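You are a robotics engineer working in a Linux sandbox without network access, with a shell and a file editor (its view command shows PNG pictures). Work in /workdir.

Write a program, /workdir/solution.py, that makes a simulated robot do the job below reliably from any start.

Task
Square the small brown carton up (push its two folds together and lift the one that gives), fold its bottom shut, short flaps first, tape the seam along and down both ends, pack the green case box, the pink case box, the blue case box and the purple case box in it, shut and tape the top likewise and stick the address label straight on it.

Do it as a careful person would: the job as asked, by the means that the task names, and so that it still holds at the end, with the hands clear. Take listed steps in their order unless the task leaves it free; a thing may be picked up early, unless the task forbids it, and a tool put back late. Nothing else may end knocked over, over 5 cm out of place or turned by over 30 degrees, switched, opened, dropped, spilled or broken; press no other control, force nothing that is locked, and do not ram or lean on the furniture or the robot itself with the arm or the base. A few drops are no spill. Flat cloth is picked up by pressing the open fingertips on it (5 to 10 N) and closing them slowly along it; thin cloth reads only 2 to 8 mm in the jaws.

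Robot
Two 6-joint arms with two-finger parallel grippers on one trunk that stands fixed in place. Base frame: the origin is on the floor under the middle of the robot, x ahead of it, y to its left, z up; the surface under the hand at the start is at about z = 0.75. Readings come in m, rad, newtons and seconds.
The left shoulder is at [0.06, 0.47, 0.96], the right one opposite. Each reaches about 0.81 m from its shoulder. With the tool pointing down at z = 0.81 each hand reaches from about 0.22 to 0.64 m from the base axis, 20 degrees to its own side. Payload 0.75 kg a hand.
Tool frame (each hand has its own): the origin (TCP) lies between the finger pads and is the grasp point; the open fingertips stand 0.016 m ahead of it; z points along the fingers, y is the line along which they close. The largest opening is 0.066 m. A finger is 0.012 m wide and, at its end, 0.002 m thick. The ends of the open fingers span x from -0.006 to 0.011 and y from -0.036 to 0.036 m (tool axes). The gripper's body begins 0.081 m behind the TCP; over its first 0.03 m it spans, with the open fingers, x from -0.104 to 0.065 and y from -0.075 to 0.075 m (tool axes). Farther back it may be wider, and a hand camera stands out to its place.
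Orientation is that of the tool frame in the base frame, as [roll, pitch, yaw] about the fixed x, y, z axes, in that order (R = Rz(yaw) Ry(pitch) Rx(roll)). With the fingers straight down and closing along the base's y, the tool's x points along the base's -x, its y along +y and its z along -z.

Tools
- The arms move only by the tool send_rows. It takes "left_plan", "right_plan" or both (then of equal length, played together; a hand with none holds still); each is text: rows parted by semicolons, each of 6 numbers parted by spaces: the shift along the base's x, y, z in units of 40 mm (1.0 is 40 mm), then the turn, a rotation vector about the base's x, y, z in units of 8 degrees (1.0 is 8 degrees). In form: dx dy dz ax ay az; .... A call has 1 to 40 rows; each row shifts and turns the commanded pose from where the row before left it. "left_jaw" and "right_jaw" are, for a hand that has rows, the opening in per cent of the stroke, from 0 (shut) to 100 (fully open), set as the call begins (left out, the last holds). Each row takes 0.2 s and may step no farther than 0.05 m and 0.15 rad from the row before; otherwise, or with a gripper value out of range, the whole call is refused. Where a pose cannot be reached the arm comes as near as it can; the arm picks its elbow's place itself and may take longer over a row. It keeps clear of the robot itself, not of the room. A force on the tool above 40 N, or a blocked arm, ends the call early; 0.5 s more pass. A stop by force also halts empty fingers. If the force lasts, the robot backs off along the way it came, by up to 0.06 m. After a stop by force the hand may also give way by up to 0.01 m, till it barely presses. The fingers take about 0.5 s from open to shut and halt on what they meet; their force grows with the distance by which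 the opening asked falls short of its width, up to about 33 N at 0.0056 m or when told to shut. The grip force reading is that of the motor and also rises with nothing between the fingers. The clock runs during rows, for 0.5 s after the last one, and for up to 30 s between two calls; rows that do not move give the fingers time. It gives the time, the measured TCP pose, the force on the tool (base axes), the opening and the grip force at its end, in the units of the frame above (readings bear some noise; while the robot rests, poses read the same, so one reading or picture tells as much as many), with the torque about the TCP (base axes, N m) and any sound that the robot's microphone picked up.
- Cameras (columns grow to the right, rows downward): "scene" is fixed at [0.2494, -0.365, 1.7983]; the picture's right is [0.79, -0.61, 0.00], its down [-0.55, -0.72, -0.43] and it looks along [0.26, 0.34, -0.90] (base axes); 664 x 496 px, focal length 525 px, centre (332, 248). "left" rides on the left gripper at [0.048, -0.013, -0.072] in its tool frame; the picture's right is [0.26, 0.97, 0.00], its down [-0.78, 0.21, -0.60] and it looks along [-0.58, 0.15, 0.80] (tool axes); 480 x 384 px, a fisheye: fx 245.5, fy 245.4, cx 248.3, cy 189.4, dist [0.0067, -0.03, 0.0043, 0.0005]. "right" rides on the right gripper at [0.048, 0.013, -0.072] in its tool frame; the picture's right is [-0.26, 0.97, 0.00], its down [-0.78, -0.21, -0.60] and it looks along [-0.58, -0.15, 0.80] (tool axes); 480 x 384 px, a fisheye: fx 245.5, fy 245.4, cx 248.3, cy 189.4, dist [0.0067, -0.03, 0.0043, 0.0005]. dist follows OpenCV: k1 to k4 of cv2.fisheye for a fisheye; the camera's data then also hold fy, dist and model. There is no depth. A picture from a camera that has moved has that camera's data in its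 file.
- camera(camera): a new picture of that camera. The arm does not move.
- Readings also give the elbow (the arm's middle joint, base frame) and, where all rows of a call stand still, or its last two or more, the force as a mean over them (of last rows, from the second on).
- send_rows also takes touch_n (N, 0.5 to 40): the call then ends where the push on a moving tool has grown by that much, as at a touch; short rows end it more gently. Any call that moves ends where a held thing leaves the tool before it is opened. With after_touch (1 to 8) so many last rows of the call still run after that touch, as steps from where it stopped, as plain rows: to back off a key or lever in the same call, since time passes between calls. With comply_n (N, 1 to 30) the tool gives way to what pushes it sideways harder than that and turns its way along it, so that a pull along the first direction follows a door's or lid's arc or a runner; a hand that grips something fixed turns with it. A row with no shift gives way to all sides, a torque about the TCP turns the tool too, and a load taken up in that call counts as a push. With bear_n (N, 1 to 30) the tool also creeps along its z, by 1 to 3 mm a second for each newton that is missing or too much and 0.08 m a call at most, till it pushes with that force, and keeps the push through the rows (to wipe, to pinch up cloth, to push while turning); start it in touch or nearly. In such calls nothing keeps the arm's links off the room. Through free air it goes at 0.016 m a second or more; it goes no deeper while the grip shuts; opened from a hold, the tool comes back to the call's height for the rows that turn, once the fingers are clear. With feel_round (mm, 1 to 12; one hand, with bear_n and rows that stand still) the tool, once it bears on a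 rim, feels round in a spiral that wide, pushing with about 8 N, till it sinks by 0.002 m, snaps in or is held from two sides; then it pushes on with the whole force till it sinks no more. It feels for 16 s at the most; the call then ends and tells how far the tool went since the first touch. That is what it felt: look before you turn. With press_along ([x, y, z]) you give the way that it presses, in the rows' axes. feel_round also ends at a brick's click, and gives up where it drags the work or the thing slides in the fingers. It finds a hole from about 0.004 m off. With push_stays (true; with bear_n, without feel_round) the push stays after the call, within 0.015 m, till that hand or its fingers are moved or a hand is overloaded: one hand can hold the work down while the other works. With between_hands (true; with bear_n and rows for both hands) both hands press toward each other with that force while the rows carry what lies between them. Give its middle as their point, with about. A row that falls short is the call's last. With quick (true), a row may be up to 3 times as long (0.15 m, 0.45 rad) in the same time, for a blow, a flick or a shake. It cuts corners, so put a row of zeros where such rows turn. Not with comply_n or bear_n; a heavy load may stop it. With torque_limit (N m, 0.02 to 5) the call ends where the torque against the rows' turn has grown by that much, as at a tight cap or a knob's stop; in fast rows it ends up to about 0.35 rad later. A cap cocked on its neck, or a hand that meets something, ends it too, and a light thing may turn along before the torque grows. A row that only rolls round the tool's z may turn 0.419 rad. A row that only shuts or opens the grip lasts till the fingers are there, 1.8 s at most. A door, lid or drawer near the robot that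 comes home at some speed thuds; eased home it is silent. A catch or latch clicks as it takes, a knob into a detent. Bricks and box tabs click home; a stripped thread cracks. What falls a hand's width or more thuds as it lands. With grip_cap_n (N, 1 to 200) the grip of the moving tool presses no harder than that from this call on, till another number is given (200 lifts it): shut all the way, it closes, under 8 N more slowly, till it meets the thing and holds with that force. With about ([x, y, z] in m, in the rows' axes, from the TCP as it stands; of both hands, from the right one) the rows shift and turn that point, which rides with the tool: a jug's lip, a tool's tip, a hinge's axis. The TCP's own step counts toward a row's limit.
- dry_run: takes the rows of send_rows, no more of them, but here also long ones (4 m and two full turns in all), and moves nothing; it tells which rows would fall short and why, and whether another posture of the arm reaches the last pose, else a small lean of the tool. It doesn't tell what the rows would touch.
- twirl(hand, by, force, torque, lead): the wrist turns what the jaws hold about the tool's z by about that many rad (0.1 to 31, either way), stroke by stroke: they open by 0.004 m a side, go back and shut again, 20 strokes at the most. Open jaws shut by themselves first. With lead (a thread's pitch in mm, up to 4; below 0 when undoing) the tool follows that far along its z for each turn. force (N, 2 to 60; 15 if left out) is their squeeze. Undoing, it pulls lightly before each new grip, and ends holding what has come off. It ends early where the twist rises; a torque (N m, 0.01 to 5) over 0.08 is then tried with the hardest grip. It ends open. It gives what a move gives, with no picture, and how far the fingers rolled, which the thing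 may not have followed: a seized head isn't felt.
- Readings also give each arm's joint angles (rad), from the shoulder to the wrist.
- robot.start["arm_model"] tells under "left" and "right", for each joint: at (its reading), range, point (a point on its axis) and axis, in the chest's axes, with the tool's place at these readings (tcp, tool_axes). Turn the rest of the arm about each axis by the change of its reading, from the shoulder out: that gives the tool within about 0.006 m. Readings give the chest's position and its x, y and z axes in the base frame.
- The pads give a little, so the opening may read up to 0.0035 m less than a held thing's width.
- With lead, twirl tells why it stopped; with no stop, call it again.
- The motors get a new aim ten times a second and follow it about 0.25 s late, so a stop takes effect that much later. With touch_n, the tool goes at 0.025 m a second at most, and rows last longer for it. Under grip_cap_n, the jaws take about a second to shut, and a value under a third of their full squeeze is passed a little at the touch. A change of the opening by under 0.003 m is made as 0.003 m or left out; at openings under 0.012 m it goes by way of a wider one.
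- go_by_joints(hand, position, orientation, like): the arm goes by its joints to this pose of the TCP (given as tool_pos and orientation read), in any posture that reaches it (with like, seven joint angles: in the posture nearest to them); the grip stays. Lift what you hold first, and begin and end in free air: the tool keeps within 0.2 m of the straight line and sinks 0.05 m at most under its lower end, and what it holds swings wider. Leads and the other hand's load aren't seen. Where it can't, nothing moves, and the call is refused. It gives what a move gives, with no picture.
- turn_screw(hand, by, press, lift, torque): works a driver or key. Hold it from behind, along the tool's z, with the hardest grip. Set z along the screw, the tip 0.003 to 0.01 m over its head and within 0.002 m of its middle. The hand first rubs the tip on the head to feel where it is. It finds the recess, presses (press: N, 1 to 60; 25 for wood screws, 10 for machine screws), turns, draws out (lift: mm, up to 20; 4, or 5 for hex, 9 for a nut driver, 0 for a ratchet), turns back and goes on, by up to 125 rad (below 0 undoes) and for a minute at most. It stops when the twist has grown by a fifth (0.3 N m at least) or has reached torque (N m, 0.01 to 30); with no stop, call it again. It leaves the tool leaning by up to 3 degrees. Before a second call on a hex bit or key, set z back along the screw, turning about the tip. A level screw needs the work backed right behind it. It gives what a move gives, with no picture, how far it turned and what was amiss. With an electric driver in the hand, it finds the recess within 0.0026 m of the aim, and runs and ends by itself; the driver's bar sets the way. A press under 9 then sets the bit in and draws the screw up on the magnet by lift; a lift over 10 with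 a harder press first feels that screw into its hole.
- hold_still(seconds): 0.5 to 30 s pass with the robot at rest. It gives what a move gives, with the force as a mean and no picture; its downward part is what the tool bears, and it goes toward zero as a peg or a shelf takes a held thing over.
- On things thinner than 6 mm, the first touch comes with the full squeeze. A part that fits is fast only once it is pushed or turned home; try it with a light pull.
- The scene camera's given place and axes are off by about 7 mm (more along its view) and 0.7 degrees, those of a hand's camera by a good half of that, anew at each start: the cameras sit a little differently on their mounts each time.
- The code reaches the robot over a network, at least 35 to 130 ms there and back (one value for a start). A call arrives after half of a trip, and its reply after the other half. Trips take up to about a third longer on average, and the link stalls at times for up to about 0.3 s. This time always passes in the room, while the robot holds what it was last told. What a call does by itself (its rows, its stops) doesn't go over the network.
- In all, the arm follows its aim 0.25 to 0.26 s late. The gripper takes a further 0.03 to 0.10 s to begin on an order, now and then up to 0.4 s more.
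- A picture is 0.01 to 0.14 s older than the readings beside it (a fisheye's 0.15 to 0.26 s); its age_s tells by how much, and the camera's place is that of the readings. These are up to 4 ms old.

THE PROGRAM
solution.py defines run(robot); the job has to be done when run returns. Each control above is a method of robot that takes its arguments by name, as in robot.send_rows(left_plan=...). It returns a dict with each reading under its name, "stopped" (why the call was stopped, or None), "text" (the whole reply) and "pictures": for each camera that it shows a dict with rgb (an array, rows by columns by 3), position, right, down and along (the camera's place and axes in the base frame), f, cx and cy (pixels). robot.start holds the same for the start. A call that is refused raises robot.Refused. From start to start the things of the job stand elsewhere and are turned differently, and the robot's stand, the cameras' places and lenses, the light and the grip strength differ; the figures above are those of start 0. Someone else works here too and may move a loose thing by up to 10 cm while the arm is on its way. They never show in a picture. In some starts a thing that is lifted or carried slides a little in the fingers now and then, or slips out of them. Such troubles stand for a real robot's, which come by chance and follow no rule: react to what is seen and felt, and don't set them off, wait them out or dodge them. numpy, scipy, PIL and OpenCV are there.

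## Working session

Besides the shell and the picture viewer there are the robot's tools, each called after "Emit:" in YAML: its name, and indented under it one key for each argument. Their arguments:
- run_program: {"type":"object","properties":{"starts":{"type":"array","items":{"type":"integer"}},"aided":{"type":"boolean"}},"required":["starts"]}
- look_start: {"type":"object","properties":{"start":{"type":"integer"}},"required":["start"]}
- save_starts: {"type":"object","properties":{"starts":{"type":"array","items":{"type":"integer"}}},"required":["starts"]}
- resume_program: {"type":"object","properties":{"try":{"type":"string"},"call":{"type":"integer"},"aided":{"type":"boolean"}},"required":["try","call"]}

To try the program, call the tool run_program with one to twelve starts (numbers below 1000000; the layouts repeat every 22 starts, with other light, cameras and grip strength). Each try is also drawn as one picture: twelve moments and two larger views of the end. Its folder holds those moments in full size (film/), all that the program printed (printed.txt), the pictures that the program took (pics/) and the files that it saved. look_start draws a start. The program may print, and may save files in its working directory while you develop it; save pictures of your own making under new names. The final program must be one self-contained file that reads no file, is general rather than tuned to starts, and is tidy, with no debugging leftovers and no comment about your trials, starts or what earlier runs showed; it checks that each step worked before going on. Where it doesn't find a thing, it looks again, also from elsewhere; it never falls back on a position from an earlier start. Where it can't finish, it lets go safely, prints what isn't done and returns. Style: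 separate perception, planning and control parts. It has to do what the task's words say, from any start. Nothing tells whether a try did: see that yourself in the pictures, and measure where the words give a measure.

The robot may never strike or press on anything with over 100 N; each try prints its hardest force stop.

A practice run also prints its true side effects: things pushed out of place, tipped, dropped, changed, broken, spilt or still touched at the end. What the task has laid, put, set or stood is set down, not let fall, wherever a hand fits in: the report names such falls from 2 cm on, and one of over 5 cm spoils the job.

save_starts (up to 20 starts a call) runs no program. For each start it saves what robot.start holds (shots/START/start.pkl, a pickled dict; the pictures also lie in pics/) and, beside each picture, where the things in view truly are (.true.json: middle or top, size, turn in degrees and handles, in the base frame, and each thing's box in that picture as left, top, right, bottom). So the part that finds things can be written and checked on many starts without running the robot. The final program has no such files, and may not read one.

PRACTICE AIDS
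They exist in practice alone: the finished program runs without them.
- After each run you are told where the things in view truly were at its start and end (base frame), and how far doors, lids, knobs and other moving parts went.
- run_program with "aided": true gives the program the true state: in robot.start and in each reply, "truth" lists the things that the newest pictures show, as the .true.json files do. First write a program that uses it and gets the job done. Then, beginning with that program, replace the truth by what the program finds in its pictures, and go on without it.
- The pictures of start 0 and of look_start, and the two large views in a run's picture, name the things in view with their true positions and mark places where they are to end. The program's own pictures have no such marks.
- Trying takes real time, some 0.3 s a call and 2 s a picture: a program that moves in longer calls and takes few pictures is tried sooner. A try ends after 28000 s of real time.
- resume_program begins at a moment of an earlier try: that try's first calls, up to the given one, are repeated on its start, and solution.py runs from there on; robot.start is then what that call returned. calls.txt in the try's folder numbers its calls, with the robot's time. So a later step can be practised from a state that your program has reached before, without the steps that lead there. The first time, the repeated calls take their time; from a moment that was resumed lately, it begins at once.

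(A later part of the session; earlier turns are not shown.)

View /workdir/view/a.png

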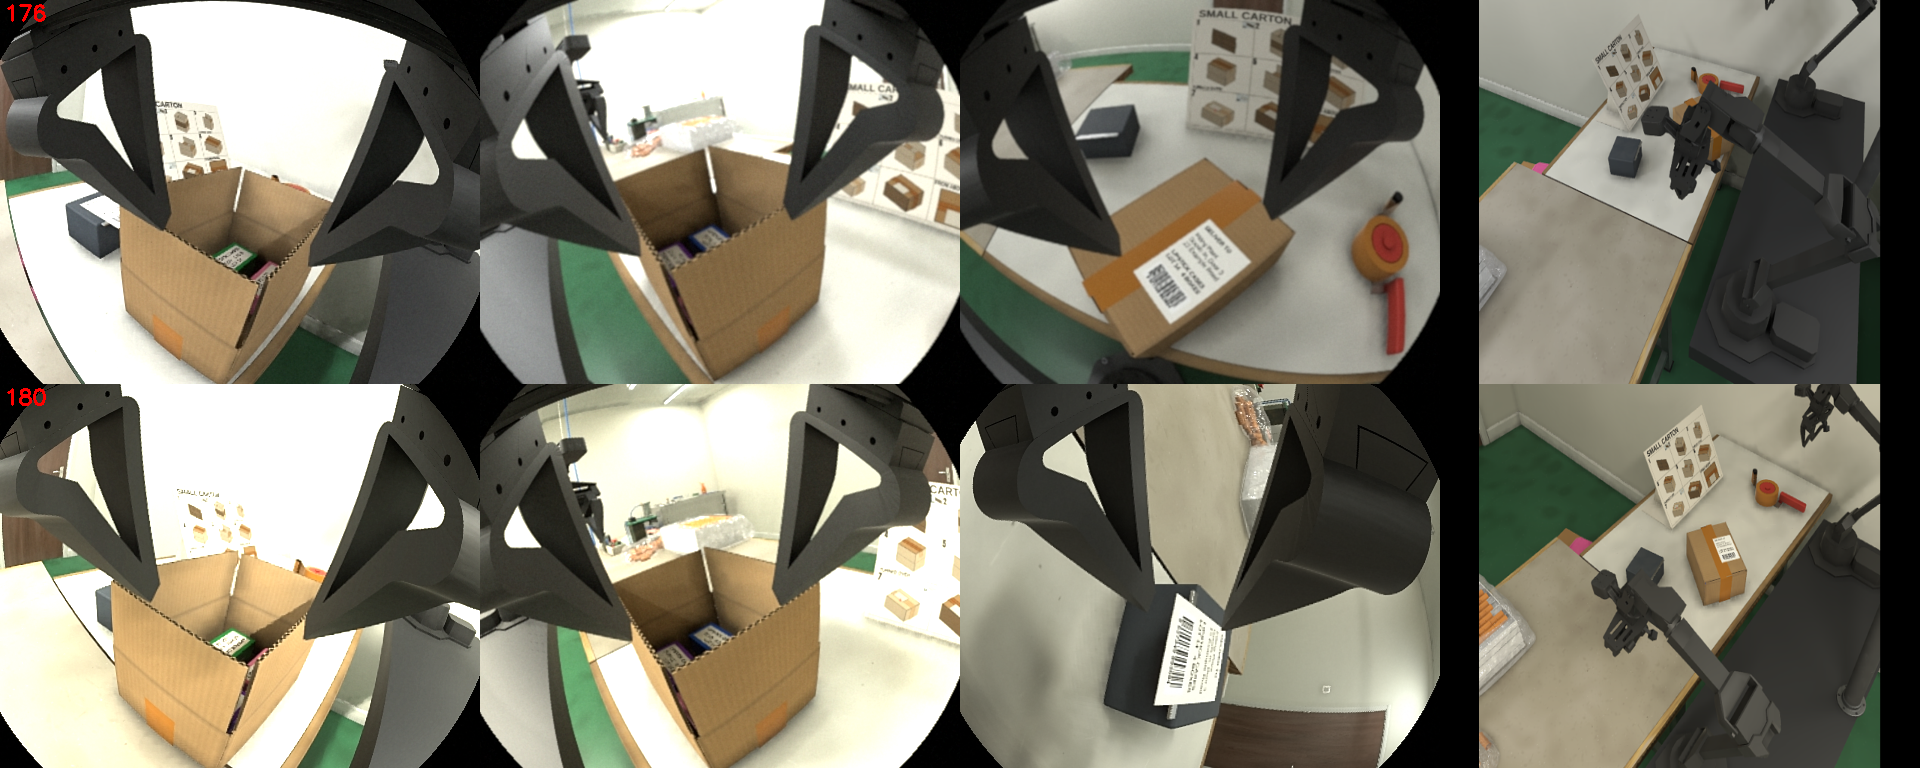

